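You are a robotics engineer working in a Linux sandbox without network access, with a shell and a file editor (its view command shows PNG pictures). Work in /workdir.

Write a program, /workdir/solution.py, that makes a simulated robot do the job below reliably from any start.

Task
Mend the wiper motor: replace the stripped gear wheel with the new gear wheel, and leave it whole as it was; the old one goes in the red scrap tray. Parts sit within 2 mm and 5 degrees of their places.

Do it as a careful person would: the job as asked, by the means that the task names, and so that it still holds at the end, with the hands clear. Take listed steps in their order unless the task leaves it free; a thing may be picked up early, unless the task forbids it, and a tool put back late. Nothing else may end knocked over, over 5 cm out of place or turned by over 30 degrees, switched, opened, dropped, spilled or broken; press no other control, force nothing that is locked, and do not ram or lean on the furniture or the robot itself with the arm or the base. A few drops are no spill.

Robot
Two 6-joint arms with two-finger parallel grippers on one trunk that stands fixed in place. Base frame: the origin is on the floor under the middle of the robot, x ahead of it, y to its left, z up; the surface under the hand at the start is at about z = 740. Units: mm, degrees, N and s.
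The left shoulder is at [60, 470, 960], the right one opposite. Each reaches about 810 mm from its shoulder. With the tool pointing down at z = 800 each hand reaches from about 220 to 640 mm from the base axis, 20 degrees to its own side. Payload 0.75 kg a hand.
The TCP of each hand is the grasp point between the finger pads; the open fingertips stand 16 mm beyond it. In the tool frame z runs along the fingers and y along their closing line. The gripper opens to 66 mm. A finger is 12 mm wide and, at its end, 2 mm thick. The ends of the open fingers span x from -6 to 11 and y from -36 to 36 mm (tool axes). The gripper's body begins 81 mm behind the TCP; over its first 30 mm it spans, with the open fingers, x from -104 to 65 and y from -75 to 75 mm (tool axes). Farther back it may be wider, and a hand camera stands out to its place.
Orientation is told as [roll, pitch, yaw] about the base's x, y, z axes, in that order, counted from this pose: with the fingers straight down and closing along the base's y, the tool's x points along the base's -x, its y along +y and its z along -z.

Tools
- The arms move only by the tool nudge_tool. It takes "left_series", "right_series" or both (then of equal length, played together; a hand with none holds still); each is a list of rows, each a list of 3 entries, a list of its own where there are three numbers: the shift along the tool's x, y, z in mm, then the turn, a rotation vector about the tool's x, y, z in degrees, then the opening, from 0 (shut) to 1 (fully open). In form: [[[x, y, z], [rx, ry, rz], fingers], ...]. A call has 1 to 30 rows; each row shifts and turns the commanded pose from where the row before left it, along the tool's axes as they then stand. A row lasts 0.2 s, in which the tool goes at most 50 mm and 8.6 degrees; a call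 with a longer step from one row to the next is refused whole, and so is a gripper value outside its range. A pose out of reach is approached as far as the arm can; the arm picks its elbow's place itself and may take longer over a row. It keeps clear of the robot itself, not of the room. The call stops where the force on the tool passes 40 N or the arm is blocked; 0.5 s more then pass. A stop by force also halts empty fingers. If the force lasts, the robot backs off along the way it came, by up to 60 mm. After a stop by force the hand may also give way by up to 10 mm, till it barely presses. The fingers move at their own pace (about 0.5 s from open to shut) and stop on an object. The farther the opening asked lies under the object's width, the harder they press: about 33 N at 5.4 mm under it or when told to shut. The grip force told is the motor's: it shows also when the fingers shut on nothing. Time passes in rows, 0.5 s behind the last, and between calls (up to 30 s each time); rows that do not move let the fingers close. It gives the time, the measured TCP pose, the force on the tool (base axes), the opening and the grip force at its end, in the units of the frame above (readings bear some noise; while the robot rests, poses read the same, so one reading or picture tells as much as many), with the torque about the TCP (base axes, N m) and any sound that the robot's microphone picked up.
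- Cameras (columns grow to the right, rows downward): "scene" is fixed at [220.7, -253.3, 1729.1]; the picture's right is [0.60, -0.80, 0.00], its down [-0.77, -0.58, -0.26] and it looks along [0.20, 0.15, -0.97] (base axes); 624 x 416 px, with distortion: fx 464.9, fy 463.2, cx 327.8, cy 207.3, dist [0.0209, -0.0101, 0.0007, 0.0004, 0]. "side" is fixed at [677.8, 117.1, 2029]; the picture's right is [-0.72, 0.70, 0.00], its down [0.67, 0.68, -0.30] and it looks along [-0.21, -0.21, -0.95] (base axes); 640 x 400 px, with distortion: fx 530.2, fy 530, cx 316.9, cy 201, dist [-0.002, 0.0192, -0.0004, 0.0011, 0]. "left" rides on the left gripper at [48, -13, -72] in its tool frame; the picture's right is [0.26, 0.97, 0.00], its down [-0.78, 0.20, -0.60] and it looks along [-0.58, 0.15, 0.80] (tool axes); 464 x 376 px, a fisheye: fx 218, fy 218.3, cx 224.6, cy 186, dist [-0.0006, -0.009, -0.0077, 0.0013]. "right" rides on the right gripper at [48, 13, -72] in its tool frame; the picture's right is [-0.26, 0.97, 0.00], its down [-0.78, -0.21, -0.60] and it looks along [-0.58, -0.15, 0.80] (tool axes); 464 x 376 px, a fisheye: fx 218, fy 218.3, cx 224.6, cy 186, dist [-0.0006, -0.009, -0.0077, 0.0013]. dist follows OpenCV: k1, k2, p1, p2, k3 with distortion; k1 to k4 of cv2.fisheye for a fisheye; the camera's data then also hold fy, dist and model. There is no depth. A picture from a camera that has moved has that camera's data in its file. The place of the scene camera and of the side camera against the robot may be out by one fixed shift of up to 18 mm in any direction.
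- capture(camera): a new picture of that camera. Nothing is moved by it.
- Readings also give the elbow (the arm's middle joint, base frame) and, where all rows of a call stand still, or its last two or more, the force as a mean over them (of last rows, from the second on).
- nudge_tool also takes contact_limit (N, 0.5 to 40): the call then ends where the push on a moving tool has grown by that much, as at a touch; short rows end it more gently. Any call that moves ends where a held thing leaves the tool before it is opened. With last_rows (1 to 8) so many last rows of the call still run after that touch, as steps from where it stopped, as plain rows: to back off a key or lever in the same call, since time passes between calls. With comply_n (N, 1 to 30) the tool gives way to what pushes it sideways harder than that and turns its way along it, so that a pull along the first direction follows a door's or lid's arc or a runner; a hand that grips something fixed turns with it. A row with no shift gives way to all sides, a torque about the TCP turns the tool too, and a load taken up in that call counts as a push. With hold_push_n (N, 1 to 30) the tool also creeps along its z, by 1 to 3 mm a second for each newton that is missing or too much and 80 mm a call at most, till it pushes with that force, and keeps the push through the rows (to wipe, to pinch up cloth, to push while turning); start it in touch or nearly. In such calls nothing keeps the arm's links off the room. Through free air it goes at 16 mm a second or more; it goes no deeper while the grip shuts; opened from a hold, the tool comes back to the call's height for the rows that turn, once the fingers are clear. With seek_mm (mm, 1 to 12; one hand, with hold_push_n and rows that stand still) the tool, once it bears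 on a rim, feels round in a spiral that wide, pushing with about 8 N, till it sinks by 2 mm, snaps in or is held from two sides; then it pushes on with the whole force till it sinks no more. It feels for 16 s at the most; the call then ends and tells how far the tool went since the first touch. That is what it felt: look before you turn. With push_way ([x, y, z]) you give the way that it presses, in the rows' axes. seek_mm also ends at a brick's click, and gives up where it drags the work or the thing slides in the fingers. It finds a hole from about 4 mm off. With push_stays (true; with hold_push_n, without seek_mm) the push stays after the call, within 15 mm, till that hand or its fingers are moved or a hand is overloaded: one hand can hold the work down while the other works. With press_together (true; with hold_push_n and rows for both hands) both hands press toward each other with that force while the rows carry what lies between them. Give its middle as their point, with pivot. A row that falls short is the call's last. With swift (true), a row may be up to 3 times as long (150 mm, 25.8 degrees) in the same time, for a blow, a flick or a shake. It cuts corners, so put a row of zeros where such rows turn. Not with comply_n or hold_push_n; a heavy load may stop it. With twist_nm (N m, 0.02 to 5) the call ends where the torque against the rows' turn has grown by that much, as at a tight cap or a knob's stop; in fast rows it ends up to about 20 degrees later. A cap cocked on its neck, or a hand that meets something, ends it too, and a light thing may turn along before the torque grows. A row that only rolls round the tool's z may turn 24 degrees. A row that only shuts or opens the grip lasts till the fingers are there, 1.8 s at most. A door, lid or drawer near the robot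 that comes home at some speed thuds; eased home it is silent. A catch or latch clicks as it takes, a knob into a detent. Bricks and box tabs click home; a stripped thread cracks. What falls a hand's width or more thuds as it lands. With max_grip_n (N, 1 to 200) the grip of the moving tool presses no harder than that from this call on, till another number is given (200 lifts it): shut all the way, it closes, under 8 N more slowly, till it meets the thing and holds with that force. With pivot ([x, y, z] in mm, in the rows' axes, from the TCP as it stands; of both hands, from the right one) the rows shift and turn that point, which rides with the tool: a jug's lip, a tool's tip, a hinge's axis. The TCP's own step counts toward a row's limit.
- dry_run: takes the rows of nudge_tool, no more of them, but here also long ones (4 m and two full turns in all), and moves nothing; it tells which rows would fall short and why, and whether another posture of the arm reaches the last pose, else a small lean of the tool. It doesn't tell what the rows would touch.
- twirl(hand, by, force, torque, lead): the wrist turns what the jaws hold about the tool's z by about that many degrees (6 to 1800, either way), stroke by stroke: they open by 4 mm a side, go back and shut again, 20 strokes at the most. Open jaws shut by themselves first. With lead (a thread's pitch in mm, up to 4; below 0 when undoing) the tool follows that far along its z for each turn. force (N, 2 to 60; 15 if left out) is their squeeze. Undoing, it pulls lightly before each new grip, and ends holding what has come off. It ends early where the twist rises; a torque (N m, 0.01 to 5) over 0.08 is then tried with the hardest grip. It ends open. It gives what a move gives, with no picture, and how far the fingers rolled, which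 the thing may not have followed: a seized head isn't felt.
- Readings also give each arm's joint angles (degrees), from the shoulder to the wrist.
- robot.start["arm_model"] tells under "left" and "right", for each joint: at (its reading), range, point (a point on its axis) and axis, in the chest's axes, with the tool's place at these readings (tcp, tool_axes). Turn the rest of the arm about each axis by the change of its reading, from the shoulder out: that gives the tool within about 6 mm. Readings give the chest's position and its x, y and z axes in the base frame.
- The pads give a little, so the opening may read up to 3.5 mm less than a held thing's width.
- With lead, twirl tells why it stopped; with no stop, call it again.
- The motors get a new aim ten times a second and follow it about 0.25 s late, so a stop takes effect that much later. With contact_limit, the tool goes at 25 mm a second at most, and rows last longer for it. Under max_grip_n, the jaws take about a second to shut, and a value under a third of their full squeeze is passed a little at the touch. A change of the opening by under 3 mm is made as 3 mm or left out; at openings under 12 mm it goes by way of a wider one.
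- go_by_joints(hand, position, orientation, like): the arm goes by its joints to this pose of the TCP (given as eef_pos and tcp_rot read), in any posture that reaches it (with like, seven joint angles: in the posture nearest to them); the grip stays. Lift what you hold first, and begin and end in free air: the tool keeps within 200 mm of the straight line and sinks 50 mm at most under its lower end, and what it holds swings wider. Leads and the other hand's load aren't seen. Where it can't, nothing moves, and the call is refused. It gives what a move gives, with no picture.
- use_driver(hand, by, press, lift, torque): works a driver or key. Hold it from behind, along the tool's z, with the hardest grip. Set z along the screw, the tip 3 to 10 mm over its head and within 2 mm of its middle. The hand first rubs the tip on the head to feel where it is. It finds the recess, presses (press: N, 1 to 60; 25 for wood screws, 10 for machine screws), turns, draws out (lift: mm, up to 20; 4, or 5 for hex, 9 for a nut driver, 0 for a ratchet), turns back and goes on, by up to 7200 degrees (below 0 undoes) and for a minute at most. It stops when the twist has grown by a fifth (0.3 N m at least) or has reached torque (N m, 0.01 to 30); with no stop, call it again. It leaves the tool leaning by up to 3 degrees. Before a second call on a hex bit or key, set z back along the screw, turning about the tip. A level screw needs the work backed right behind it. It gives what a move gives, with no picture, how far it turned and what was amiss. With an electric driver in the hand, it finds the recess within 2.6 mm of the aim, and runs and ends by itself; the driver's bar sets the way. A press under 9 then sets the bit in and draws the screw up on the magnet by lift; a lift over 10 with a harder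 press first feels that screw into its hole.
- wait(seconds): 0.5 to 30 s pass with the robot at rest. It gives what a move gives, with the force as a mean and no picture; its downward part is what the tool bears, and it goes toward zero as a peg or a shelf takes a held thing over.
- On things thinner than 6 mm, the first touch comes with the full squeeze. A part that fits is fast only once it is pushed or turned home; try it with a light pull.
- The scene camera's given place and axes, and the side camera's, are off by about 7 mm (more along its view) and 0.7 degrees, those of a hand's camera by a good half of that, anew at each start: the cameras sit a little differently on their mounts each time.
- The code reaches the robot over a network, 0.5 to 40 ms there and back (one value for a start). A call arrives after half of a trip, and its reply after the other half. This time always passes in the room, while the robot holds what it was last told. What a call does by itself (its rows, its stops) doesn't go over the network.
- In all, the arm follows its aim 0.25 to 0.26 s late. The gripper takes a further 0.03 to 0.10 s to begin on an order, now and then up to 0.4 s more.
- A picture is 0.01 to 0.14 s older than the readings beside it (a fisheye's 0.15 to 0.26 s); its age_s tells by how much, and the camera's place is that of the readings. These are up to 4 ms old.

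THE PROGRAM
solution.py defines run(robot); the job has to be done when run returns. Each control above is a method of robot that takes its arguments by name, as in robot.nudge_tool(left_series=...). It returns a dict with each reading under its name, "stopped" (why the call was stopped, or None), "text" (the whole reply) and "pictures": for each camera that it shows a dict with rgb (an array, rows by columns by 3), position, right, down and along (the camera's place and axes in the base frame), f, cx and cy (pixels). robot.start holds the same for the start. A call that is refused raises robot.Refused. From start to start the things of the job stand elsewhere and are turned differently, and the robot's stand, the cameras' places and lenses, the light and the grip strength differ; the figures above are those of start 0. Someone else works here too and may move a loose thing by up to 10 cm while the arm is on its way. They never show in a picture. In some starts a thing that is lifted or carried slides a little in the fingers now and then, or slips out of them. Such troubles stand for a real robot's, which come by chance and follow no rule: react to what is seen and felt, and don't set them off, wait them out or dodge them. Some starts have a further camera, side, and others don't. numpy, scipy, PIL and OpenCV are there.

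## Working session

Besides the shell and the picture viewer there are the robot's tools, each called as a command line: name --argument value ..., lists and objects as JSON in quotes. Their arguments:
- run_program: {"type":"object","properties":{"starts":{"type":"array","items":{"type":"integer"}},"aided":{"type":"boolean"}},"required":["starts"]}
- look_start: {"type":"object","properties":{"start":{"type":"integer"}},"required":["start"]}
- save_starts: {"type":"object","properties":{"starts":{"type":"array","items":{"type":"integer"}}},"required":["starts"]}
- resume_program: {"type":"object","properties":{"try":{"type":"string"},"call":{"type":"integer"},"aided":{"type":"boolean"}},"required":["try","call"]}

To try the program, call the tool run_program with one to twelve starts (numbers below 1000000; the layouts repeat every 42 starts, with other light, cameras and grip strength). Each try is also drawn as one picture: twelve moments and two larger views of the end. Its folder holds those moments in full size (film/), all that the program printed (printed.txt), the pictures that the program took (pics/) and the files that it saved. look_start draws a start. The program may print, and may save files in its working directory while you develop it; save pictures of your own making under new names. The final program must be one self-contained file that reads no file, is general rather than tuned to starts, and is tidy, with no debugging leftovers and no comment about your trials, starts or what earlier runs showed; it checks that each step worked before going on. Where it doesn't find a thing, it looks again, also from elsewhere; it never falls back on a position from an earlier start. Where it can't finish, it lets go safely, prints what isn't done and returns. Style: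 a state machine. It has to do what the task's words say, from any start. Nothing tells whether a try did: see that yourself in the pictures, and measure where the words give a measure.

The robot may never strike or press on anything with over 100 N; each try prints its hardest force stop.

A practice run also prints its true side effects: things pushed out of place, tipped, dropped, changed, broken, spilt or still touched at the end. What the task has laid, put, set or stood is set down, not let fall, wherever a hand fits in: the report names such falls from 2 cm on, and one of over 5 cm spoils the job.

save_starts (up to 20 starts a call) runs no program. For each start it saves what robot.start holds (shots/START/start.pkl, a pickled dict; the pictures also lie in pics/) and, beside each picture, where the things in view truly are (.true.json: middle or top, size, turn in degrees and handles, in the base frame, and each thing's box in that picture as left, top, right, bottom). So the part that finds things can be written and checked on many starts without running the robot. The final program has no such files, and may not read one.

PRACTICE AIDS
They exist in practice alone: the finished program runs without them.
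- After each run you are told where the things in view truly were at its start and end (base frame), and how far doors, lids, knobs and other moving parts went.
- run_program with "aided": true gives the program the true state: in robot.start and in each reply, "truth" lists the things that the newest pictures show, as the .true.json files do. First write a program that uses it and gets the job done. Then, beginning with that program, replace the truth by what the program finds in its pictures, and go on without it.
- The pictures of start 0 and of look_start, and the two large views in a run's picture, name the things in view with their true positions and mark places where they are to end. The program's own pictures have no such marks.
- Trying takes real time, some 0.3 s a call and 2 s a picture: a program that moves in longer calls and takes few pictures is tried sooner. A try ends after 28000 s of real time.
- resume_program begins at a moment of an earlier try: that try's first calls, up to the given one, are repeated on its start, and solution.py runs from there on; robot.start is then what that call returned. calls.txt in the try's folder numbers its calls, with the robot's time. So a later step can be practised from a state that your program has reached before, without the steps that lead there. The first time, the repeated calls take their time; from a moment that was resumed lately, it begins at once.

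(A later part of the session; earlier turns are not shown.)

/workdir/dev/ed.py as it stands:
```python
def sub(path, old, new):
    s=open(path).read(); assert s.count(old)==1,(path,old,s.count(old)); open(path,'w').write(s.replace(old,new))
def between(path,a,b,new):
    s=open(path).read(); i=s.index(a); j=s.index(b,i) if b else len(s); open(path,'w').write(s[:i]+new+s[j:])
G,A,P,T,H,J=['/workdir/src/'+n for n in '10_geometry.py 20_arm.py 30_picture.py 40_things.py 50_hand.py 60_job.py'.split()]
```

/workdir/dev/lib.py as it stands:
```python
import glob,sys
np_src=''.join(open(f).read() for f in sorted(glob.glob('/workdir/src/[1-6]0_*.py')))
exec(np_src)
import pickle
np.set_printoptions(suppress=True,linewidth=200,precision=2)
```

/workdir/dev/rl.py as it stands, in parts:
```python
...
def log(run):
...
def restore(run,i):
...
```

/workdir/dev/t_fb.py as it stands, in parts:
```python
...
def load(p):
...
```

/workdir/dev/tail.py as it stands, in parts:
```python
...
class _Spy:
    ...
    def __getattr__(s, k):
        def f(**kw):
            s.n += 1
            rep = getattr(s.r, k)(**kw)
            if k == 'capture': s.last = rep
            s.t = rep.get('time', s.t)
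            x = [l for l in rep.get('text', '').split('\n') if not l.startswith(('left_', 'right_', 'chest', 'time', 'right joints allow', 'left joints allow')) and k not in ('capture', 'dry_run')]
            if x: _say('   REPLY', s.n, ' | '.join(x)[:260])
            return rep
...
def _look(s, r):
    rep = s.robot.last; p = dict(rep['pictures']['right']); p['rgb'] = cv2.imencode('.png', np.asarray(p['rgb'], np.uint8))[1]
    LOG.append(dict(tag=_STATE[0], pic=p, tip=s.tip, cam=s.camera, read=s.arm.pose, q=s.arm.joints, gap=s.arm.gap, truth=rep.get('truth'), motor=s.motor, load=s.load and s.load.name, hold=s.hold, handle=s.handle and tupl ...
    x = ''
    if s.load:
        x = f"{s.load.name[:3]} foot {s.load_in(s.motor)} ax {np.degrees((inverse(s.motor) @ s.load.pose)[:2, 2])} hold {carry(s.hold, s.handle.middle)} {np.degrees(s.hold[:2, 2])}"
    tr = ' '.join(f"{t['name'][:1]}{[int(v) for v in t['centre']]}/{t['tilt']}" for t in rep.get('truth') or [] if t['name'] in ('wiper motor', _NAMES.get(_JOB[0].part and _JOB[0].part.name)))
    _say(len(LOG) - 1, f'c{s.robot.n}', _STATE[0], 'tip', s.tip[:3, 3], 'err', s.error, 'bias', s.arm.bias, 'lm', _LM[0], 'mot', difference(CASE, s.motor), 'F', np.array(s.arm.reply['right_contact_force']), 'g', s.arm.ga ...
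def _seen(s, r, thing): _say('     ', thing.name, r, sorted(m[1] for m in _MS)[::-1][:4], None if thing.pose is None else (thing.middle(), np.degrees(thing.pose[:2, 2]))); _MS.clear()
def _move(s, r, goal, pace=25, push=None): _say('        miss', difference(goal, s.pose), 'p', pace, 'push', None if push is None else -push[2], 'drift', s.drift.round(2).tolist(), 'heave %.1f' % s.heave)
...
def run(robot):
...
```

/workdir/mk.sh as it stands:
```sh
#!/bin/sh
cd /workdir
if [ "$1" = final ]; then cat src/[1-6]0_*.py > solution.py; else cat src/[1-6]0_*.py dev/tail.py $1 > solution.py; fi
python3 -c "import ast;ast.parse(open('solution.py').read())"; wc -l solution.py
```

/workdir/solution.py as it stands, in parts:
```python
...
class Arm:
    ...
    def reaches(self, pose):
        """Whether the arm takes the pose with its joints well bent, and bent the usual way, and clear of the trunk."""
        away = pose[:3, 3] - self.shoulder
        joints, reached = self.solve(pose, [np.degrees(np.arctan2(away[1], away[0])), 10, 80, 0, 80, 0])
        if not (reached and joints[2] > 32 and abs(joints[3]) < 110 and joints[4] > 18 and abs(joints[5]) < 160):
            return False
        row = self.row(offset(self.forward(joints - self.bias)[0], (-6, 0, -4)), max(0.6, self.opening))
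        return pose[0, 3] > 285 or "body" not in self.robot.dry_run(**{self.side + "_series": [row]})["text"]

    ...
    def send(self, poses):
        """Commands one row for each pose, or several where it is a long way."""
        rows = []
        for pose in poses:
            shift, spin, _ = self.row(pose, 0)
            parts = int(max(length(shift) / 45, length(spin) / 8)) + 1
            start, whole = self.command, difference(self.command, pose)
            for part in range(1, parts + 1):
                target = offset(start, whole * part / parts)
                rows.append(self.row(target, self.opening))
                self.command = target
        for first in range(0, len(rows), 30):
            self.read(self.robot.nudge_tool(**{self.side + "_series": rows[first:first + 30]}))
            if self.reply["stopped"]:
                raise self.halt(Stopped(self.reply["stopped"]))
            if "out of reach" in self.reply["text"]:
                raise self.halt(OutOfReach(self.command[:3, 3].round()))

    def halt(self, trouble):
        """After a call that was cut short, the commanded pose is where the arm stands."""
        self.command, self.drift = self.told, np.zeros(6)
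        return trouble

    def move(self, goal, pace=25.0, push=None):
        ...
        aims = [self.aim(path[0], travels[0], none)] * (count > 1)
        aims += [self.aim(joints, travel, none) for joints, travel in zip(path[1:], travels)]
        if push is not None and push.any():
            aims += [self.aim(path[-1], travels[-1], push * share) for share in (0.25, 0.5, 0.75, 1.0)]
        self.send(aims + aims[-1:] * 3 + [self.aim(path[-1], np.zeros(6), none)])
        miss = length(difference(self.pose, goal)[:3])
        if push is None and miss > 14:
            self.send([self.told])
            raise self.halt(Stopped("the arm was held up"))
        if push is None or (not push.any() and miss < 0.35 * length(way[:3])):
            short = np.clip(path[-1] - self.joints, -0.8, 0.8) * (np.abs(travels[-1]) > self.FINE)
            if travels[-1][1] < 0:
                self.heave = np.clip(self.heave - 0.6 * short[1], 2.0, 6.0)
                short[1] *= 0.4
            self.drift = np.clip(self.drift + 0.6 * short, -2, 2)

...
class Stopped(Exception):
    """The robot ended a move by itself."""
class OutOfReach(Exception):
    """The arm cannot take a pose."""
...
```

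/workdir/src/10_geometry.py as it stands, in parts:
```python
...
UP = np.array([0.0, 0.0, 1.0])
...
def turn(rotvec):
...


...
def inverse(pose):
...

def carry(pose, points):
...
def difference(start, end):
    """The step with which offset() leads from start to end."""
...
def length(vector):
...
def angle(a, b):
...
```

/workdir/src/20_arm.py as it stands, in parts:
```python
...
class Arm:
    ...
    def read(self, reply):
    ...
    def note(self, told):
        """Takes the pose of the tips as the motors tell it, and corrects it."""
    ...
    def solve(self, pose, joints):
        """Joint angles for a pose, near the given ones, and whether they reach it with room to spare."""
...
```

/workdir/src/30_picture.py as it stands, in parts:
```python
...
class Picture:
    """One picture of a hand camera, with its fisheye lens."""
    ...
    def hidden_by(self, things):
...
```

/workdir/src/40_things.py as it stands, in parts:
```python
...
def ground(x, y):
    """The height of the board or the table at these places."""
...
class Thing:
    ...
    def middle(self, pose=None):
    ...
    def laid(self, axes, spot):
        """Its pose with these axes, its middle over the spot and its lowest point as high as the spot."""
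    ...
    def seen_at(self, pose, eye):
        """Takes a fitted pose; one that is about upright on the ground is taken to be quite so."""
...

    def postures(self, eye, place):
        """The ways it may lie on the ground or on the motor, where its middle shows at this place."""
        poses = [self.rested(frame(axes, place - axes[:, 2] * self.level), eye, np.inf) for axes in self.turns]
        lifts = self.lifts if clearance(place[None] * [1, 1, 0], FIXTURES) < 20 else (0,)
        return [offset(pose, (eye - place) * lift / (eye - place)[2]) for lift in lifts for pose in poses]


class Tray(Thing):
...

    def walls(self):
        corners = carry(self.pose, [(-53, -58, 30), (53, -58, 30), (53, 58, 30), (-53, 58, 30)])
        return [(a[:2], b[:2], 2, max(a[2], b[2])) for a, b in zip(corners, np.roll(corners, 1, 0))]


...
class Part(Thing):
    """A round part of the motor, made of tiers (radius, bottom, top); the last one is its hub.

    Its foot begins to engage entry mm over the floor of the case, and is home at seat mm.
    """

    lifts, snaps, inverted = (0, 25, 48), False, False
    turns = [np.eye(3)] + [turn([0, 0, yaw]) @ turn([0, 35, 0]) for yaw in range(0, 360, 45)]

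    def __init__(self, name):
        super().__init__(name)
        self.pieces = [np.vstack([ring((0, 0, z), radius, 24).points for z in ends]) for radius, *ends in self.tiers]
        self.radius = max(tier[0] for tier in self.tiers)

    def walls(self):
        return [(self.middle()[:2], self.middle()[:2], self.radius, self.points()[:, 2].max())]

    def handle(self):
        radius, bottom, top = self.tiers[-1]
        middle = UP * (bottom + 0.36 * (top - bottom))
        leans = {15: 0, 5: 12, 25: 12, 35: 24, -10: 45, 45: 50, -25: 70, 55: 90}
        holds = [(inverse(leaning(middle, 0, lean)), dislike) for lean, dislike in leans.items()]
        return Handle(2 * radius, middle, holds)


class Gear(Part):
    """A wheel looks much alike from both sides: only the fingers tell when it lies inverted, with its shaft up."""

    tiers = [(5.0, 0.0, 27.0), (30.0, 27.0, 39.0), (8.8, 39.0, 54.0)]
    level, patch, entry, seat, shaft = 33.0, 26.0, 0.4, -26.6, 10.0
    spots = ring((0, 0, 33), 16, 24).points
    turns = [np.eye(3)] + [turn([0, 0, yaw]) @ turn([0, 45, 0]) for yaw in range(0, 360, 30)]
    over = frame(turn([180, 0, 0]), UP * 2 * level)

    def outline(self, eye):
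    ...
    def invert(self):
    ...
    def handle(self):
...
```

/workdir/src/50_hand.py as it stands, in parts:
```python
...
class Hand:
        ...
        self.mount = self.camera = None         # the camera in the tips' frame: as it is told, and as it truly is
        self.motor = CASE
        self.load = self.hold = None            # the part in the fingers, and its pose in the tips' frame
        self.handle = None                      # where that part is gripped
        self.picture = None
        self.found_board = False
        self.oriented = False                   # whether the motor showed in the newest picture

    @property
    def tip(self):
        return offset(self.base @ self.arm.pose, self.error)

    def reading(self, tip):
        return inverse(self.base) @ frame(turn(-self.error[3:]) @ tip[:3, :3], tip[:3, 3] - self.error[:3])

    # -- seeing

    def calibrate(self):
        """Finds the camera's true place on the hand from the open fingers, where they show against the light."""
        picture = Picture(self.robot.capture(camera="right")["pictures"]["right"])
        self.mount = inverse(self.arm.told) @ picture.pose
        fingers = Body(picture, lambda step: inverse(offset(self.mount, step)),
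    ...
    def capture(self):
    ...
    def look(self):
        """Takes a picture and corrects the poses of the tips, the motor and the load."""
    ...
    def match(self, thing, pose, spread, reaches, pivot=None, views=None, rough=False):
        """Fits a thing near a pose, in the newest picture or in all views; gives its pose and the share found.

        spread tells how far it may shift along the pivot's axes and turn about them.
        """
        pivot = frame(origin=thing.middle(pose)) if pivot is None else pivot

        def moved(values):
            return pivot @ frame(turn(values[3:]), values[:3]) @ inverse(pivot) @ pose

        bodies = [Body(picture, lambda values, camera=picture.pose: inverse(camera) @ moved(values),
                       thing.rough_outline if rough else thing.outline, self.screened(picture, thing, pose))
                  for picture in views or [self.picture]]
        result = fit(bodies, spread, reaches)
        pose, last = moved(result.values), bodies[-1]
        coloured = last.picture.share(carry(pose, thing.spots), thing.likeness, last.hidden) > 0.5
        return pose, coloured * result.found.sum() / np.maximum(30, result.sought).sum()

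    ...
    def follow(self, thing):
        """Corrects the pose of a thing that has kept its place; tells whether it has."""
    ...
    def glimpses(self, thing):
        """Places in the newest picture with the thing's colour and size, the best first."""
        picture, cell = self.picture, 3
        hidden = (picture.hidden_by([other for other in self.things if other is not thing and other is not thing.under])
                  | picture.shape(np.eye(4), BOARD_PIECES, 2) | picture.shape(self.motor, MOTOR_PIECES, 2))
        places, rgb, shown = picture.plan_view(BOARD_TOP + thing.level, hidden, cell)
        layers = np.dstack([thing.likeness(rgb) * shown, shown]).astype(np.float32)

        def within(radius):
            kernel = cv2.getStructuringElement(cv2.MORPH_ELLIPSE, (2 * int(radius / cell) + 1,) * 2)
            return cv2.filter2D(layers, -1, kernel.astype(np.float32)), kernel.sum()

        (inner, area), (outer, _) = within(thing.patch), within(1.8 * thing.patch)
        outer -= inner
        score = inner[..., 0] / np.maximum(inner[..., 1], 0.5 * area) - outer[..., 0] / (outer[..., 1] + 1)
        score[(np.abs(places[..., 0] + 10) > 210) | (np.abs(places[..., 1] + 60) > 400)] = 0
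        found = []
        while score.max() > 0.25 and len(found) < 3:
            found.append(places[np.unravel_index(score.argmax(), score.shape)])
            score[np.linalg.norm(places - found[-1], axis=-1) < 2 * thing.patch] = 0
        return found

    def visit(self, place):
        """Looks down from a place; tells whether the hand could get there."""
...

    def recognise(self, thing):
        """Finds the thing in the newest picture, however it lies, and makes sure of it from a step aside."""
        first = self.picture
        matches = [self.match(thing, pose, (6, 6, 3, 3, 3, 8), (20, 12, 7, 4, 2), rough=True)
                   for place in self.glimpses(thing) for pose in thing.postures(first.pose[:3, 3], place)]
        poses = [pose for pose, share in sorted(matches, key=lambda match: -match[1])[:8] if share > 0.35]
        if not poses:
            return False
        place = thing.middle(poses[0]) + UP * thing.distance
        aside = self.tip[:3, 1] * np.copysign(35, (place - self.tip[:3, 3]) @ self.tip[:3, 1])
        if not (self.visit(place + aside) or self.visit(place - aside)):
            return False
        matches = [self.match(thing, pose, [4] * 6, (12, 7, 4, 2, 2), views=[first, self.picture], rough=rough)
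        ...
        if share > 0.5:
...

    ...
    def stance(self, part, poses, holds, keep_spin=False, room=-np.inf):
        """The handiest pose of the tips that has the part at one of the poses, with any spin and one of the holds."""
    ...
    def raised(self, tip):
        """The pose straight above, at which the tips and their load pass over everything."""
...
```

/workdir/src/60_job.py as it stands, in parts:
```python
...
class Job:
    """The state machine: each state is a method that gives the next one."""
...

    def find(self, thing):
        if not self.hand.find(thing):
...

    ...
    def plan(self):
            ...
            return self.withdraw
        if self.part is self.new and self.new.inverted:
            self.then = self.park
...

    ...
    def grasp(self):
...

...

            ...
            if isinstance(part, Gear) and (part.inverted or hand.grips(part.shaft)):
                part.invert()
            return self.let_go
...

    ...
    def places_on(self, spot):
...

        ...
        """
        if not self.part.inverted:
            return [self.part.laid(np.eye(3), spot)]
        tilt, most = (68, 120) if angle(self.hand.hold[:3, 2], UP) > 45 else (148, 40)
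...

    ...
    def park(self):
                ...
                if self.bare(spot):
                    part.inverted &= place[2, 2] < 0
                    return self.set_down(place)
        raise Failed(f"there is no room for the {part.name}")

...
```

```bash
cd /workdir && cp -r src dev/src_023 && python3 - <<'E'
exec(open('dev/ed.py').read())
sub(H,"        return pose, coloured * result.found.sum() / np.maximum(30, result.sought).sum()","        return pose, coloured * (result.found / np.maximum(30, result.sought)).min()")
sub(H,"""        hidden = (picture.hidden_by([other for other in self.things if other is not thing and other is not thing.under])
""","""        hidden = (picture.hidden_by([other for other in self.things if other not in (thing, thing.under) and not other.seated])
""")
between(H,"    def recognise(self, thing):","    def find(self, thing):",'''    def recognise(self, thing, place):
        """Finds the thing near a place in the newest picture, however it lies, and makes sure of it from aside."""
        first = self.picture
        matches = [self.match(thing, pose, (6, 6, 3, 3, 3, 8), (20, 12, 7, 4, 2), rough=True)
                   for glimpse in self.glimpses(thing) if length((glimpse - place)[:2]) < 60
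                   for pose in thing.postures(first.pose[:3, 3], glimpse)]
        poses = [pose for pose, share in sorted(matches, key=lambda match: -match[1])[:10] if share > 0.35]
        if not poses:
            return False
        place = thing.middle(poses[0]) + UP * thing.distance
        aside = self.tip[:3, 1] * np.copysign(35, (place - self.tip[:3, 3]) @ self.tip[:3, 1])
        if not (self.visit(place + aside) or self.visit(place - aside)):
            return False
        matches = [self.match(thing, pose, [4] * 6, (12, 7, 4, 2, 2), views=[first, self.picture], rough=rough)
                   for pose in poses for rough in (False, True)]
        pose, share = max(matches, key=lambda match: match[1])
        if share > 0.5:
            thing.seen_at(thing.right_way_up(pose), self.picture.pose[:3, 3])
        return share > 0.5

    def inspect(self, thing, place):
        """Looks for the thing from close above a place."""
        return (any(self.visit(place + [ahead, 0, thing.distance]) for ahead in (0, 30))
                and ((thing.pose is not None and self.follow(thing)) or self.recognise(thing, place)))

''')
sub(T,'''    def postures(self, eye, place):
        """The ways''','''    def right_way_up(self, pose):
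        """Of the poses in which it looks alike, the one that it can have."""
        return pose

    def postures(self, eye, place):
        """The ways''')
sub(T,'''    lifts, snaps, inverted = (0, 25, 48), False, False
    turns = [np.eye(3)] + [turn([0, 0, yaw]) @ turn([0, 35, 0]) for yaw in range(0, 360, 45)]
''','''    lifts, snaps = (0, 25, 48), False
    turns = [np.eye(3)] + [turn([0, 0, yaw]) @ turn([0, tilt, 0]) for tilt in (30, 60) for yaw in range(0, 360, 36)]
''')
sub(T,'''    def walls(self):
        return [(self.middle()[:2]''','''    @property
    def inverted(self):
        return bool(self.pose[2, 2] < 0)

    def walls(self):
        return [(self.middle()[:2]''')
between(T,'''    def postures(self, eye, place):
        return [pose @ self.over''','''    def handle(self):
        if not self.inverted''','''    def right_way_up(self, pose):
        x, y, z = carry(pose, self.pieces[0]).T
        return pose @ self.over if np.any(z < ground(x, y) - 3) else pose

''')
sub(T,'''"""A wheel looks much alike from both sides: only the fingers tell when it lies inverted, with its shaft up."""''','''"""A wheel looks much alike from both sides.  It lies inverted where there is no room for its shaft below it."""''')
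sub(J,"part.invert()","part.pose = part.pose @ part.over")
sub(J,"""                    part.inverted &= place[2, 2] < 0
""","")
sub(J,'''        if not self.part.inverted:
            return [self.part.laid(np.eye(3), spot)]''','''        if self.hand.handle.width != Gear.shaft:
            return [self.part.laid(np.eye(3), spot)]''')
sub(J,"if self.part is self.new and self.new.inverted:","if self.part is self.new and self.new.inverted:")
s=open('dev/tail.py').read().replace("def _seen(s, r, thing):","def _seen(s, r, thing, *a):"); open('dev/tail.py','w').write(s)
E
grep -n "inverted" src/*.py | cut -c1-170
cat > dev/t_rec.py <<'E'
exec(open('/workdir/dev/rl.py').read())
np.set_printoptions(precision=0,sign=' ',floatmode='fixed')
import time,re
ATTR={'stripped gear wheel':'old','new gear wheel':'new','contact disc':'disc','cover':'cover','scrap tray':'tray'}
TN={'old':'stripped gear wheel','new':'new gear wheel','disc':'contact disc','cover':'gear case cover','tray':'red scrap tray'}
def true(run,i,attr):
    for k in (i,i+1,i-1):
        T={t['name']:t for t in log(run)[min(k,len(log(run))-1)]['truth'] or []}; t=T.get(TN[attr]); b=T.get('yellow work board')
        if t and b: return np.array(t['centre'])-[b['centre'][0]-25,b['centre'][1]+19,0],t['tilt']
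    return None,None
def centre(t,p): return carry(p,UP*(t.tiers[-1][2]/2 if hasattr(t,'tiers') else 15))
def rec(run,i,j,attr,place=None,say=True):
    Jb,Hd,e=restore(run,i); t=getattr(Jb,attr); t.pose=None; H2=restore(run,j)[1]
    for o in Jb.parts: o.seated=o.pose is not None and o is not t and length(o.pose[:2,3])<3
    def view(*a): Hd.picture=H2.picture; return True
    Hd.visit=view; ms=[]; m0=Hd.match
    def m(*a,**k):
        r=m0(*a,**k)
        if len(k.get('views',[]))==2: ms.append(r)
        return r
    tc,tt=true(run,i,attr)
    if place is None: place=Hd.tip[:3,3]
    Hd.match=m; t0=time.time(); ok=Hd.recognise(t,place)
    def d(p): a=p[:3,2]; return f"{centre(t,p)} t{angle(a,UP):.0f} az{np.degrees(np.arctan2(a[1],a[0])):.0f}"
    ms.sort(key=lambda r:-r[1]); other=[r for r in ms if angle(r[0][:3,2],ms[0][0][:3,2])>12]
    good=ok and tc is not None and length(centre(t,t.pose)-tc)<5 and abs(angle(t.pose[:3,2],UP)-tt)<8
    if say is True or not good: print('ok ' if good else 'BAD' if ok else 'no ',run[:3]+run[9:],i,j,attr,'%.0fs'%(time.time()-t0),'true',tc,tt,'|',*([f'{ms[0][1]:.2f}',d(t.pose if ok else ms[0][0])] if ms else []),*(['| 2nd',f'{other[0][1]:.2f} t{angle(other[0][0][:3,2],UP):.0f}'] if other else []))
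    return good,(ms[0][1] if ms else 0)
if __name__=='__main__':
    for a in sys.argv[1:]:
        r,s,i,j,attr=a.split(':'); rec(f'{r}_start{s}',int(i),int(j),attr)
E
grep -v miss runs/023_start27/trace.txt | grep -A14 DROP | sed 's/err.*\] g/g/' | cut -c1-170 | tail -22; for s in 30 34; do grep -v miss runs/023_start$s/trace.txt | grep -A9 DROP | sed 's/err.*\] g/g/' | cut -c1-170 | tail -10; done
```

```text
src/40_things.py:222:    def inverted(self):
src/40_things.py:237:    """A wheel looks much alike from both sides.  It lies inverted where there is no room for its shaft below it."""
src/40_things.py:258:        if not self.inverted:
src/60_job.py:104:        if self.part is self.new and self.new.inverted:
src/60_job.py:145:            if isinstance(part, Gear) and (part.inverted or hand.grips(part.shaft)):
src/60_job.py:224:            over = leaning(spot + UP * 80, hand.bearing(spot), -30 if part.inverted else 0)
src/60_job.py:238:            return part.laid(turn([180 * part.inverted, 0, 0]), carry(tray.pose, UP * tray.floor))
== approach new gear wheel t 212.4
61 c153 approach tip [ -93.4 -164.5  851.7] g 35.9  [] n[333, -157, 779]/0 w[442, -37, 778]/1
      new gear wheel True [0.84] (array([ -94. , -166.2,  785. ]), array([-0., -0.]))
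62 c155 approach tip [ -97.9 -168.5  826.7] g 35.9  [] n[333, -157, 779]/0 w[442, -37, 778]/1
== grasp new gear wheel t 219.2
      new gear wheel True [0.81] (array([ -94.4, -166.3,  785. ]), array([ 0., -0.]))
--
   DROP new gear wheel [  0.5  -4.2 866.3]
== recover new gear wheel t 236.4
== let_go new gear wheel t 237.7
== check new gear wheel t 241.8
68 c173 check tip [ -0.3  -4.7 920.4] g 35.9  [] n[402, -84, 778]/143 w[442, -37, 778]/1
      new gear wheel False [0.48, 0.05] (array([ -0. ,  -3. , 855.6]), array([-0.2, -0.9]))
69 c175 check tip [-38.6  12.6 889.5] g 35.9  [('new', 0.1), ('new', 0.1), ('new', 0.2)] n[402, -84, 778]/143 w[442, -37, 778]/1
      new gear wheel True [0.53, 0.49, 0.47, 0.44] (array([-10.5, -11.1, 833. ]), array([-0.,  0.]))
== plan new gear wheel t 247.7
== approach new gear wheel t 247.7
70 c178 approach tip [-10.6 -11.5 895.7] g 35.9  [] n[402, -84, 778]/143 w[442, -37, 778]/1
      new gear wheel True [0.81] (array([-11.6, -11.4, 830.2]), array([-0., -0.]))
71 c180 approach tip [-13.1 -16.  864. ] g 35.9  [] n[402, -84, 778]/143 w[442, -37, 778]/1
== grasp new gear wheel t 254.2
      new gear wheel True [0.72, 0.45] (array([-13.3, -13.1, 822.4]), array([-0., -0.]))
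   DROP cover [-44.6 -49.3 841.4]
== recover cover t 54.4
== let_go cover t 55.7
== check cover t 59.9
17 c45 check tip [-45.7 -49.4 908.4] g[399, -83, 786]/62 w[441, -87, 778]/1
      cover False [0.0, 0.0] (array([-44.3, -48.5, 836.9]), array([-0.3, -0.9]))
18 c47 check tip [  1.8 -55.3 857.5] g[399, -83, 786]/62 w[441, -87, 778]/1
      cover True [0.57, 0.57, 0.55, 0.55] (array([-24.4, -34.9, 788.7]), array([ 8.3, 28.9]))
== plan cover t 65.1
== approach cover t 65.1
   DROP contact disc [-31.8  29.6 832.6]
== recover contact disc t 112.3
== let_go contact disc t 113.7
== check contact disc t 118.0
34 c84 check tip [-32.   30.9 883. ] g 43.7  [] c[427, -40, 811]/13 w[442, -87, 778]/1
      contact disc False [0.0, 0.0] (array([-31.6,  30.4, 835.4]), array([0.6, 0.2]))
      contact disc False [] (array([-31.6,  30.4, 835.4]), array([0.6, 0.2]))
35 c86 check tip [-110.8 -129.1  954. ] g 43.7  [] c[427, -40, 811]/13 w[442, -87, 778]/1
36 c88 check tip [-133.1   38.4  949.1] g 43.7  [] c[427, -40, 811]/13 w[442, -87, 778]/1
37 c90 check tip [-107.8 -289.6  952.3] g 43.7  [] w[442, -87, 778]/1
```

```bash
cd /workdir && python3 dev/t_rec.py 023:27:68:69:new 023:30:17:18:cover 023:34:34:36:disc 021:19:64:65:new 021:20:3:4:new 015:7:74:75:new 015:9:6:7:new 015:18:4:5:new 015:1:3:4:new 015:2:3:4:new 015:18:7:8:tray 2>&1 | tail -20; ./mk.sh
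```

```text
no  02327 68 69 new 1s true [-25. -93. 778.] 143 | 0.45 [ -5.   0. 803.] t40 az177 | 2nd 0.40 t38
ok  02330 17 18 cover 1s true [-28. -42. 786.] 62 | 0.76 [-28. -42. 786.] t62 az-123 | 2nd 0.24 t7
no  02334 34 36 disc 0s true [   0.    1.  811.] 13 |
ok  02119 64 65 new 1s true [ -7.  -3. 804.] 46 | 0.57 [ -7.  -3. 804.] t46 az6 | 2nd 0.55 t37
ok  02120 3 4 new 0s true [-76.  39. 778.] 143 | 0.89 [-77.  39. 781.] t143 az-113
ok  0157 74 75 new 0s true [ -56. -146.  778.] 143 | 0.86 [ -57. -148.  782.] t142 az118 | 2nd 0.45 t45
ok  0159 6 7 new 0s true [ -77. -315.  761.] 47 | 0.59 [ -79. -315.  765.] t45 az-64 | 2nd 0.26 t56
ok  01518 4 5 new 0s true [-95. -62. 779.] 0 | 0.81 [-96. -62. 779.] t0 az48 | 2nd 0.52 t46
ok  0151 3 4 new 0s true [ -41. -239.  779.] 0 | 0.91 [ -41. -239.  779.] t0 az23 | 2nd 0.48 t54
ok  0152 3 4 new 0s true [ -97. -268.  779.] 0 | 0.81 [ -97. -268.  779.] t0 az18 | 2nd 0.64 t47
no  01518 7 8 tray 0s true [ -74. -289.  767.] 0 | 0.45 [ -70. -296.  765.] t1 az-45
1558 solution.py
```

resume_program --try "021_start20" --call 11 --aided true

```text
start 20: the program ran to its end; ended at 213 s after 133 calls; force stops 0; side effects: none; picture: runs/024_start20/film.png
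truly, at the start (base frame, mm): new gear wheel middle [321.0, -9.0, 779.0], turned 66.0 degrees; gear case cover middle [427.0, 9.0, 805.0], turned -90.0 degrees; scrap top [507.0, -215.0, 756.0], turned -90.0 degrees; wiper motor middle [442.0, -37.0, 778.0], turned -90.0 degrees; yellow work board middle [452.0, -10.0, 761.0], turned -90.0 degrees; red scrap tray middle [507.0, -215.0, 767.0], turned -90.0 degrees
truly, at the end (base frame, mm): new gear wheel middle [351.0, 48.0, 778.0], turned -121.0 degrees; contact disc middle [402.0, -134.0, 758.0], turned -100.0 degrees; gear case cover middle [351.0, -74.0, 762.0], turned -90.0 degrees; stripped gear wheel middle [506.0, -215.0, 783.0], turned -110.0 degrees; scrap top [507.0, -215.0, 756.0], turned -90.0 degrees; wiper motor middle [441.0, -37.0, 778.0], turned -90.0 degrees; red scrap tray middle [507.0, -215.0, 767.0], turned -90.0 degrees; yellow work board middle [452.0, -10.0, 761.0], turned -90.0 degrees
cannot go on (OutOfReach): [349.  53. 808.]
not done: the new gear wheel is not in its place; the contact disc is not in its place; the cover is not in its place
appr:cov park:cov appr:con park:con appr:str scra:str appr:new give:new with:new looks 52
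```

```bash
cd /workdir && grep -v miss runs/024_start20/trace.txt | sed 's/err.*\] g/g/' | cut -c1-190 | tail -12
```

```text
49 c116 scrap tip [  80.  -223.5  799.9] g 16.8 str foot [  80.3 -224.2  -24.5] ax [-0.2  0.7] hold [ 0.1 -0.   0.2] [-13.    0.1] [('str', 1.0)] s[506, -215, 783]/1 w[441, -37, 778]/1
== let_go stripped gear wheel t 174.6
== check stripped gear wheel t 180.3
50 c122 check tip [  77.8 -226.   862.4] g 35.7  [] s[506, -215, 783]/0 w[441, -37, 778]/1
      scrap tray True [1.0] (array([  79.8, -224.8,  767. ]), array([-0., -0.]))
== plan stripped gear wheel t 183.9
== approach new gear wheel t 183.9
51 c125 approach tip [-77.8  34.3 840.4] g 27.6  [] n[351, 48, 778]/143 w[441, -37, 778]/1
      new gear wheel True [0.9] (array([-78.8,  36.3, 777.9]), array([-13.9, -31.9]))
   REPLY 129 right hand out of reach, approached as far as the arm can: row 1 (row 1: the arm would meet the robot's body; short by 6.0 mm and 1.0 degrees)
== give_up new gear wheel t 200.2
== withdraw new gear wheel t 200.2
```

```bash
cd /workdir && cat > dev/t_st.py <<'E'
exec(open('/workdir/dev/rl.py').read())
np.set_printoptions(precision=0,suppress=True)
Jb,Hd,e=restore(sys.argv[1],int(sys.argv[2])); part=getattr(Jb,sys.argv[3]); Hd.found_board=True
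class R:
    start=_START
    def dry_run(s,**k): return {'text':''}
Hd.arm.robot=R(); Hd.handle=part.handle(); n=[0]; tk=Hd.takes
def takes(tip):
    if n[0]<int(sys.argv[4]) and tk(tip) and tk(Hd.raised(tip)):
        n[0]+=1; p=Hd.reading(tip); a=Hd.arm; away=p[:3,3]-a.shoulder
        q=a.solve(p,[np.degrees(np.arctan2(away[1],away[0])), 10, 80, 0, 80, 0])[0]
        print(p[:3,3],'z',100*p[:3,2],'x',100*p[:3,0],'rel',round(angle(tip[:3,2],part.pose[:3,2])),'q',q)
    return False
Hd.takes=takes
try: Hd.stance(part,[part.pose],Hd.handle.holds)
except OutOfReach: pass
E
python3 dev/t_st.py 024_start20 51 new 14; cat dev/t_dry*.py | head -60; tail -5 runs/024_start20/calls.txt
```

```text
[358.  59. 790.] z [ 73. -10. -68.] x [60. 57. 56.] rel 65 q [  76.   61.   53.  -51.   70. -116.]
[357.  59. 790.] z [ 67. -15. -73.] x [66. 56. 50.] rel 60 q [  75.   63.   46.  -46.   75. -122.]
[357.  60. 790.] z [ 66.   3. -75.] x [57. 63. 53.] rel 65 q [  74.   54.   64.  -48.   58. -121.]
[353.  63. 789.] z [-10.  51. -86.] x [22. 85. 48.] rel 65 q [ 53.  48.  71.  33.  44. 133.]
[357.  60. 790.] z [ 61.  -3. -79.] x [63. 63. 46.] rel 60 q [  73.   56.   57.  -42.   63. -127.]
[357.  61. 789.] z [ 58.  15. -80.] x [53. 68. 50.] rel 65 q [  71.   49.   71.  -43.   47. -129.]
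[353.  62. 789.] z [-12.  43. -90.] x [21. 89. 40.] rel 60 q [ 54.  50.  65.  27.  51. 140.]
[354.  63. 789.] z [  5.  47. -88.] x [29. 84. 47.] rel 65 q [ 57.  45.  76.  22.  35. 149.]
[357.  60. 790.] z [ 71.   8. -70.] x [51. 62. 59.] rel 70 q [  74.   52.   69.  -56.   53. -113.]
[356.  60. 789.] z [ 53.   9. -85.] x [58. 69. 43.] rel 60 q [  71.   51.   65.  -36.   53. -136.]
[356.  61. 789.] z [ 47.  25. -85.] x [48. 73. 48.] rel 65 q [  68.   46.   76.  -34.   38. -142.]
[353.  62. 789.] z [  3.  40. -92.] x [29. 87. 39.] rel 60 q [ 57.  47.  70.  16.  43. 154.]
[357.  61. 790.] z [ 62.  20. -76.] x [48. 67. 57.] rel 70 q [  72.   47.   76.  -52.   42. -120.]
[354.  63. 789.] z [  8.  54. -84.] x [28. 79. 54.] rel 70 q [ 56.  43.  81.  30.  28. 141.]
exec(open('/workdir/dev/rl.py').read())
import re
D=pickle.load(open('/workdir/runs/022_start15/dry.pkl','rb'))
class R: start=pickle.load(open('/workdir/shots/15/start.pkl','rb'))
arm=Arm(R,'right'); print(R.start['chest position'],arm.shoulder); why={}
for z,y,lean,spin,xs,poses,text in D:
    m=re.search(r'\(row (\d+): ([^;]*);',text)
    if not m: print(z,y,lean,spin,'ok'); continue
    k=int(m[1])-1; p=poses[k]; away=p[:3,3]-arm.shoulder
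    q,ok=arm.solve(p,[np.degrees(np.arctan2(away[1],away[0])),10,80,0,80,0])
    pts=carry(p,GRIPPER); w=carry(p,[0,0,-215])
    print(z,y,lean,spin,'x',xs[k],m[2][-14:],'q',np.round(q),int(ok),'wrist',np.round(w),'minx',round(pts[:,0].min()),'minr',round(np.hypot(pts[:,0],pts[:,1]).min()))
exec(open('/workdir/dev/rl.py').read())
import re
D=pickle.load(open('/workdir/runs/022_start15/dry.pkl','rb'))
rows=[]
for z,y,lean,spin,xs,poses,text in D:
    m=re.search(r'\(row (\d+): ([^;]*);',text)
    if m and 'body' in m[2] and int(m[1])>1: rows.append((z,y,lean,spin,poses[int(m[1])-1]))
print(len(rows))
for z,y,lean,spin,p in rows:
    if lean<=0 and y in(-350,-150,50):
        g=carry(p,GRIPPER); f=carry(p,np.vstack(finger_pieces(40))); c=carry(p,[44,13,-88])
        print(z,y,lean,spin,'tip',round(p[0,3]),'grip',np.round(g[g[:,0].argmin()]),'fing',np.round(f[f[:,0].argmin()]),'cam',np.round(c))
from scipy.optimize import linprog
# one plane on the x of a few hand points: find the offsets that make a safe rule
pts=np.array([[0,0,0],[60,0,-90],[-100,0,-100],[0,0,-215],[0,60,-90],[0,-60,-90],[90,13,-110],[90,30,-130]])
X=np.array([carry(p,pts)[:,0] for *_,p in rows]); print(np.round(X.min(0)))
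print('---')
for name,P in (('fing',np.vstack(finger_pieces(40))),('box',box((-10,45),(-40,40),(-5,-60))),('box2',np.array([(0,20,0),(0,-20,0),(50,45,-70),(50,-45,-70),(-30,70,-60),(-30,-70,-60)]))):
    v=np.array([carry(p,P)[:,0].min() for z,y,lean,spin,p in rows if z<800]); print(name,np.round(np.percentile(v,[0,10,50,90,100])))
    for lean in (-30,0,15,35): print('  ',lean,[np.round([carry(p,P)[:,0].min() for z,y,l,s,p in rows if z<800 and l==lean and s==spin]).astype(int).tolist() for spin in (0,60,-60)])
140 200.2 s nudge_tool
141 202.1 s nudge_tool
142 208.7 s nudge_tool
143 209.8 s nudge_tool
144 212.5 s nudge_tool
```

View /workdir/runs/024_start20/film.png

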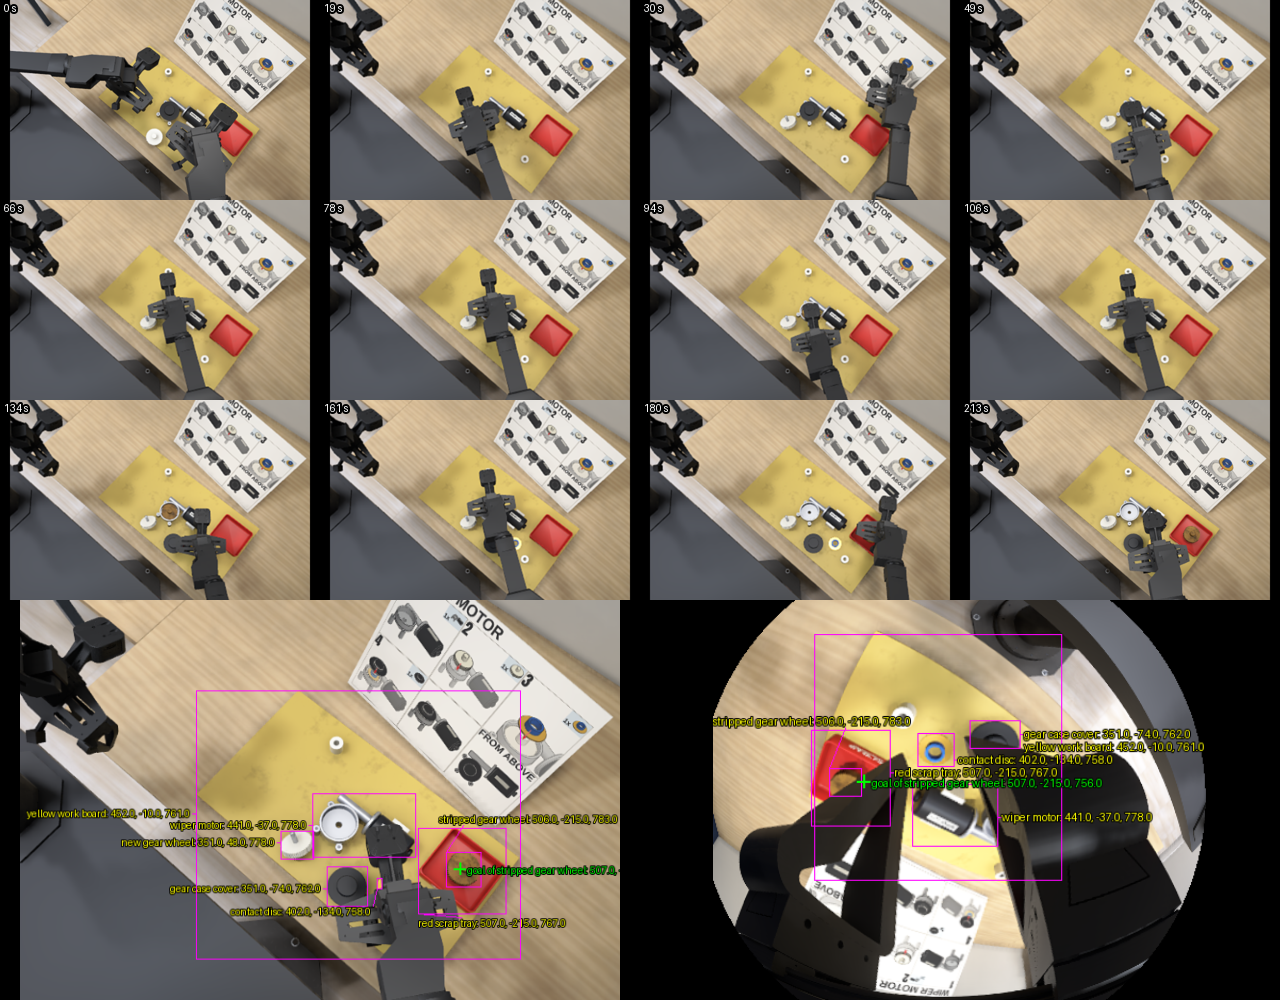

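```bash
cd /workdir && python3 - <<'E'
exec(open('dev/ed.py').read())
sub(A,'''        return pose[0, 3] > 285 or "body" not in self.robot.dry_run(**{self.side + "_series": [row]})["text"]''','''        return "body" not in self.robot.dry_run(**{self.side + "_series": [row]})["text"]''')
sub(A,'''            if self.reply["stopped"]:
                raise self.halt(Stopped(self.reply["stopped"]))
            if "out of reach" in self.reply["text"]:
                raise self.halt(OutOfReach(self.command[:3, 3].round()))

    def halt(self, trouble):
        """After a call that was cut short, the commanded pose is where the arm stands."""
        self.command, self.drift = self.told, np.zeros(6)
        return trouble
''','''            if self.reply["stopped"] or "out of reach" in self.reply["text"]:
                self.halt(self.reply["stopped"] or "the arm fell short")

    def halt(self, reason):
        """After a call that was cut short, the commanded pose is where the arm stands."""
        self.command, self.drift = self.told, np.zeros(6)
        raise Stopped(reason)
''')
sub(A,'''raise self.halt(Stopped("the arm was held up"))''','''self.halt("the arm was held up")''')
E
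grep -n "dry_run" -A3 runs/022_start15/solution.py | tail -12; python3 - <<'E'
import pickle
D=pickle.load(open('/workdir/runs/022_start15/dry.pkl','rb'))
s=set()
for d in D:
    t=d[-1]; k=t[:25]+t[-25:]
    if len(s)<4 and k not in s: s.add(k); print(t[:600],'\n')
E
./mk.sh
```

```text
1544:                    rep = robot.dry_run(right_series=rows(poses))
1545-                    if first: print({k: v for k, v in rep.items() if k != 'pictures'}); first = False
1546-                    out.append((z, y, lean, spin, xs, poses, rep['text']))
1547-    pickle.dump(out, open('dry.pkl', 'wb'))
right hand would fall short: row 17, 18, 19, 20, 21, 22, 23, 24, 25, 26, 27, 28, 29 (row 17: the arm would meet the robot's body; short by 8.0 mm and 2.0 degrees; no clear posture reaches the last pose from here) 

every row is in reach 

right hand would fall short: row 29 (row 29: the arm would meet the robot's body; short by 4.0 mm and 1.0 degrees; no clear posture reaches the last pose from here; it does with the tool turned by [-14.0, 2.0, -5.0] degrees about the base axes) 

right hand would fall short: row 1, 2, 3, 4, 5, 6, 7, 8, 9, 10, 11, 12, 13, 14, 15, 16 (row 1: joint 2 at its end (1 is at the shoulder); short by 41.0 mm and 13.0 degrees; another posture of the arm reaches the last pose) 

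1556 solution.py
```

```bash
cd /workdir && cat > dev/mkres.py <<'E'
# mkres.py RUN idx stack(comma attrs or -) scrapped [extra files] : builds a solution that resumes at that look
exec(open('/workdir/dev/rl.py').read())
import os
run,i=sys.argv[1],int(sys.argv[2]); e=log(run)[i]
def lit(a): return 'None' if a is None else 'np.array(%r)'%np.round(a,6).tolist()
st=[a for a in sys.argv[3].split(',') if a!='-']
open('/workdir/dev/x_res.py','w').write(f'''
def _resume(s):
    H=s.hand; p=Picture(s.robot.capture(camera="right")["pictures"]["right"]); H.mount=inverse(H.arm.told)@p.pose
    H.camera={lit(e['cam'])}; H.base={lit(e['base'])}; H.motor={lit(e['motor'])}; H.found_board=True
    H.arm.bias={lit(e.get('bias',np.zeros(6)))}; H.arm.note(H.arm.told); H.arm.opening=min(1,H.arm.gap/66)
    H.error=difference(H.base@H.arm.pose,{lit(e['tip'])})
    P={{{', '.join(f"{k!r}: {lit(v)}" for k,v in e['poses'].items())}}}
    s.stack=[getattr(s,a) for a in {st!r}]; s.scrapped={sys.argv[4]}
    for t in H.things: t.pose=P[t.name]; t.seated=t in s.stack
    if s.scrapped: s.old.pose=None
    H.look()
    return s.plan
Job.make_room=_resume
''')
os.system('cd /workdir; cat dev/x_res.py '+' '.join(sys.argv[5:])+' > dev/x_all.py; ./mk.sh dev/x_all.py'); print('call',e['call'])
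E
sed -i 's/call=s.robot.n, base=s.base))/call=s.robot.n, base=s.base, bias=s.arm.bias, seated=[t.name for t in s.things if t.seated]))/; s/            s.n += 1/            s.n += k != "dry_run"/' dev/tail.py; python3 dev/mkres.py 024_start20 50 - 1; sed -n 118,135p runs/024_start20/calls.txt
```

```text
1569 solution.py
call 122
118 161.3 s capture
119 163.8 s nudge_tool
120 167.4 s nudge_tool
121 167.4 s capture
122 169.8 s nudge_tool
123 169.8 s capture
124 172.1 s nudge_tool
125 172.1 s capture
126 174.6 s nudge_tool
127 174.7 s capture
128 176.2 s nudge_tool
129 177.6 s nudge_tool
130 180.3 s nudge_tool
131 181.8 s nudge_tool
132 183.9 s nudge_tool
133 184.0 s capture
134 185.3 s nudge_tool
135 189.5 s nudge_tool
```

resume_program --try "024_start20" --call 133 --aided true

```text
start 20: the program ran to its end; ended at 228 s after 37 calls; force stops 0; side effects: none; picture: runs/025_start20/film.png
truly, at the start (base frame, mm): new gear wheel middle [321.0, -9.0, 779.0], turned 66.0 degrees; gear case cover middle [427.0, 9.0, 805.0], turned -90.0 degrees; scrap top [507.0, -215.0, 756.0], turned -90.0 degrees; wiper motor middle [442.0, -37.0, 778.0], turned -90.0 degrees; yellow work board middle [452.0, -10.0, 761.0], turned -90.0 degrees; red scrap tray middle [507.0, -215.0, 767.0], turned -90.0 degrees
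truly, at the end (base frame, mm): new gear wheel middle [351.0, 48.0, 778.0], turned -121.0 degrees; contact disc middle [519.0, -205.0, 762.0], turned -105.0 degrees; gear case cover middle [351.0, -74.0, 762.0], turned -90.0 degrees; stripped gear wheel middle [426.0, 9.0, 783.0], turned -91.0 degrees; scrap top [507.0, -215.0, 756.0], turned -90.0 degrees; wiper motor middle [441.0, -37.0, 778.0], turned -90.0 degrees; red scrap tray middle [507.0, -215.0, 767.0], turned -90.0 degrees; yellow work board middle [452.0, -10.0, 761.0], turned -90.0 degrees
stopped: the arm fell short
cannot go on (OutOfReach): [341.  60. 826.]
not done: the new gear wheel is not in its place; the contact disc is not in its place; the cover is not in its place
appr:new reco:new appr:new give:new with:new looks 6
```

```bash
cd /workdir && sed 's/err.*\] g/g/' runs/025_start20/trace.txt| cut -c1-220 | tail -24; tail -42 runs/025_start20/calls.txt | awk '{printf "%s ", $0}'; python3 dev/t_st.py 025_start20 1 new 8
```

```text
1 c5 approach tip [-76.1  34.6 839.9] g 28.3  [] n[351, 48, 778]/143 w[441, -37, 778]/1
      new gear wheel True [0.84] (array([-78.8,  35.5, 778.6]), array([-14.1, -32. ]))
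        miss [ 2.2  1.1  3.6  0.2 -0.8 -0. ] p 25.0 push None drift [-0.01, -0.29, 0.61, 0.44, -0.37, -0.06] heave 3.4
   REPLY 9 right hand out of reach, approached as far as the arm can: row 1 (row 1: the arm would meet the robot's body; short by 13.0 mm and 1.0 degrees)
== recover new gear wheel t 199.4
        miss [-0.   2.5 12.3  1.4 -0.2 -0.3] p 12 push None drift [0.0, 0.19, 0.0, -0.06, -0.04, -0.19] heave 2.9
== find_motor new gear wheel t 201.3
        miss [-1.5  2.2  7.5  1.2 -0.2  0.1] p 25.0 push None drift [-0.04, 0.38, -0.14, -0.43, 0.17, -0.02] heave 2.4
        miss [-0.  -0.7  3.9  0.8 -0.1  0.1] p 25.0 push None drift [0.13, 0.57, -0.3, -0.69, 0.29, -0.02] heave 2.0
2 c15 find_motor tip [-108.1 -182.2  955.3] g 66.1  [] n[351, 48, 778]/143 w[441, -37, 778]/1
        miss [-0.5  0.2  1.6  0.5 -0.1  0.4] p 25.0 push None drift [0.17, 0.68, -0.47, -0.86, 0.46, 0.31] heave 2.0
3 c17 find_motor tip [-110.4 -200.3  951.6] g 66.1  [] n[351, 48, 778]/143 w[441, -37, 778]/1
        miss [-1.1 -1.   3.   0.1 -0.2 -0. ] p 25.0 push None drift [0.12, 1.03, -0.71, -0.86, 0.48, 0.31] heave 2.0
4 c19 find_motor tip [-72.2 -91.1 922.3] g 66.1  [] n[351, 48, 778]/143 w[441, -37, 778]/1
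== find_things new gear wheel t 217.7
== plan new gear wheel t 217.7
== approach new gear wheel t 217.7
        miss [-1.5  0.4  2.7 -0.3 -0.4 -0. ] p 25.0 push None drift [-0.07, 1.12, -0.58, -0.86, 0.22, 0.06] heave 2.0
5 c22 approach tip [-80.3  35.3 844.6] g 28.0  [] n[351, 48, 778]/143 w[441, -37, 778]/1
      new gear wheel True [0.95] (array([-78.9,  35.5, 779.3]), array([-14.4, -32. ]))
        miss [ 0.9  0.6 -3.7 -0.3 -0.3  0.2] p 25.0 push None drift [-0.13, 0.99, -0.4, -0.58, 0.31, 0.05] heave 2.3
== give_up new gear wheel t 224.3
== withdraw new gear wheel t 224.3
        miss [ 1.5 -0.8 -0.2  0.3  0.   0.2] p 25.0 push None drift [0.08, 1.01, -0.48, -0.58, 0.49, 0.4] heave 2.3
129 176.8 s nudge_tool 130 179.6 s nudge_tool 131 181.2 s nudge_tool 132 183.3 s nudge_tool 133 183.3 s capture 134 183.4 s capture 135 183.4 s capture 136 184.6 s nudge_tool 137 184.6 s dry_run 138 188.7 s nudge_tool 139 188.7 s capture 140 189.2 s dry_run 141 189.2 s dry_run 142 189.2 s dry_run 143 191.1 s nudge_tool 144 197.8 s nudge_tool 145 198.7 s nudge_tool 146 199.4 s nudge_tool 147 201.3 s nudge_tool 148 203.1 s nudge_tool 149 203.1 s dry_run 150 203.1 s dry_run 151 209.6 s nudge_tool 152 210.6 s nudge_tool 153 213.1 s nudge_tool 154 213.1 s capture 155 213.6 s dry_run 156 215.1 s nudge_tool 157 215.1 s capture 158 215.2 s dry_run 159 217.7 s nudge_tool 160 217.7 s capture 161 219.1 s nudge_tool 162 219.1 s dry_run 163 221.9 s nudge_tool 164 221.9 s capture 165 222.4 s dry_run 166 222.4 s dry_run 167 222.4 s dry_run 168 224.3 s nudge_tool 169 224.4 s dry_run 170 228.1 s nudge_tool [357.  59. 790.] z [ 73. -10. -68.] x [60. 57. 56.] rel 65 q [  76.   61.   53.  -51.   70. -116.]
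[357.  58. 789.] z [ 67. -15. -73.] x [66. 56. 50.] rel 60 q [  75.   63.   46.  -45.   75. -122.]
[357.  59. 789.] z [ 66.   2. -75.] x [57. 63. 53.] rel 65 q [  74.   54.   64.  -48.   58. -120.]
[352.  62. 789.] z [-10.  51. -86.] x [22. 85. 48.] rel 65 q [ 53.  48.  72.  33.  44. 134.]
[356.  59. 789.] z [ 61.  -3. -79.] x [63. 63. 46.] rel 60 q [  73.   56.   57.  -42.   63. -127.]
[356.  60. 789.] z [ 57.  14. -81.] x [53. 68. 50.] rel 65 q [  71.   49.   71.  -43.   47. -129.]
[352.  62. 788.] z [-12.  43. -90.] x [21. 89. 40.] rel 60 q [ 54.  50.  66.  27.  51. 140.]
[353.  62. 788.] z [  6.  47. -88.] x [29. 84. 47.] rel 65 q [ 57.  45.  76.  22.  35. 149.]
```

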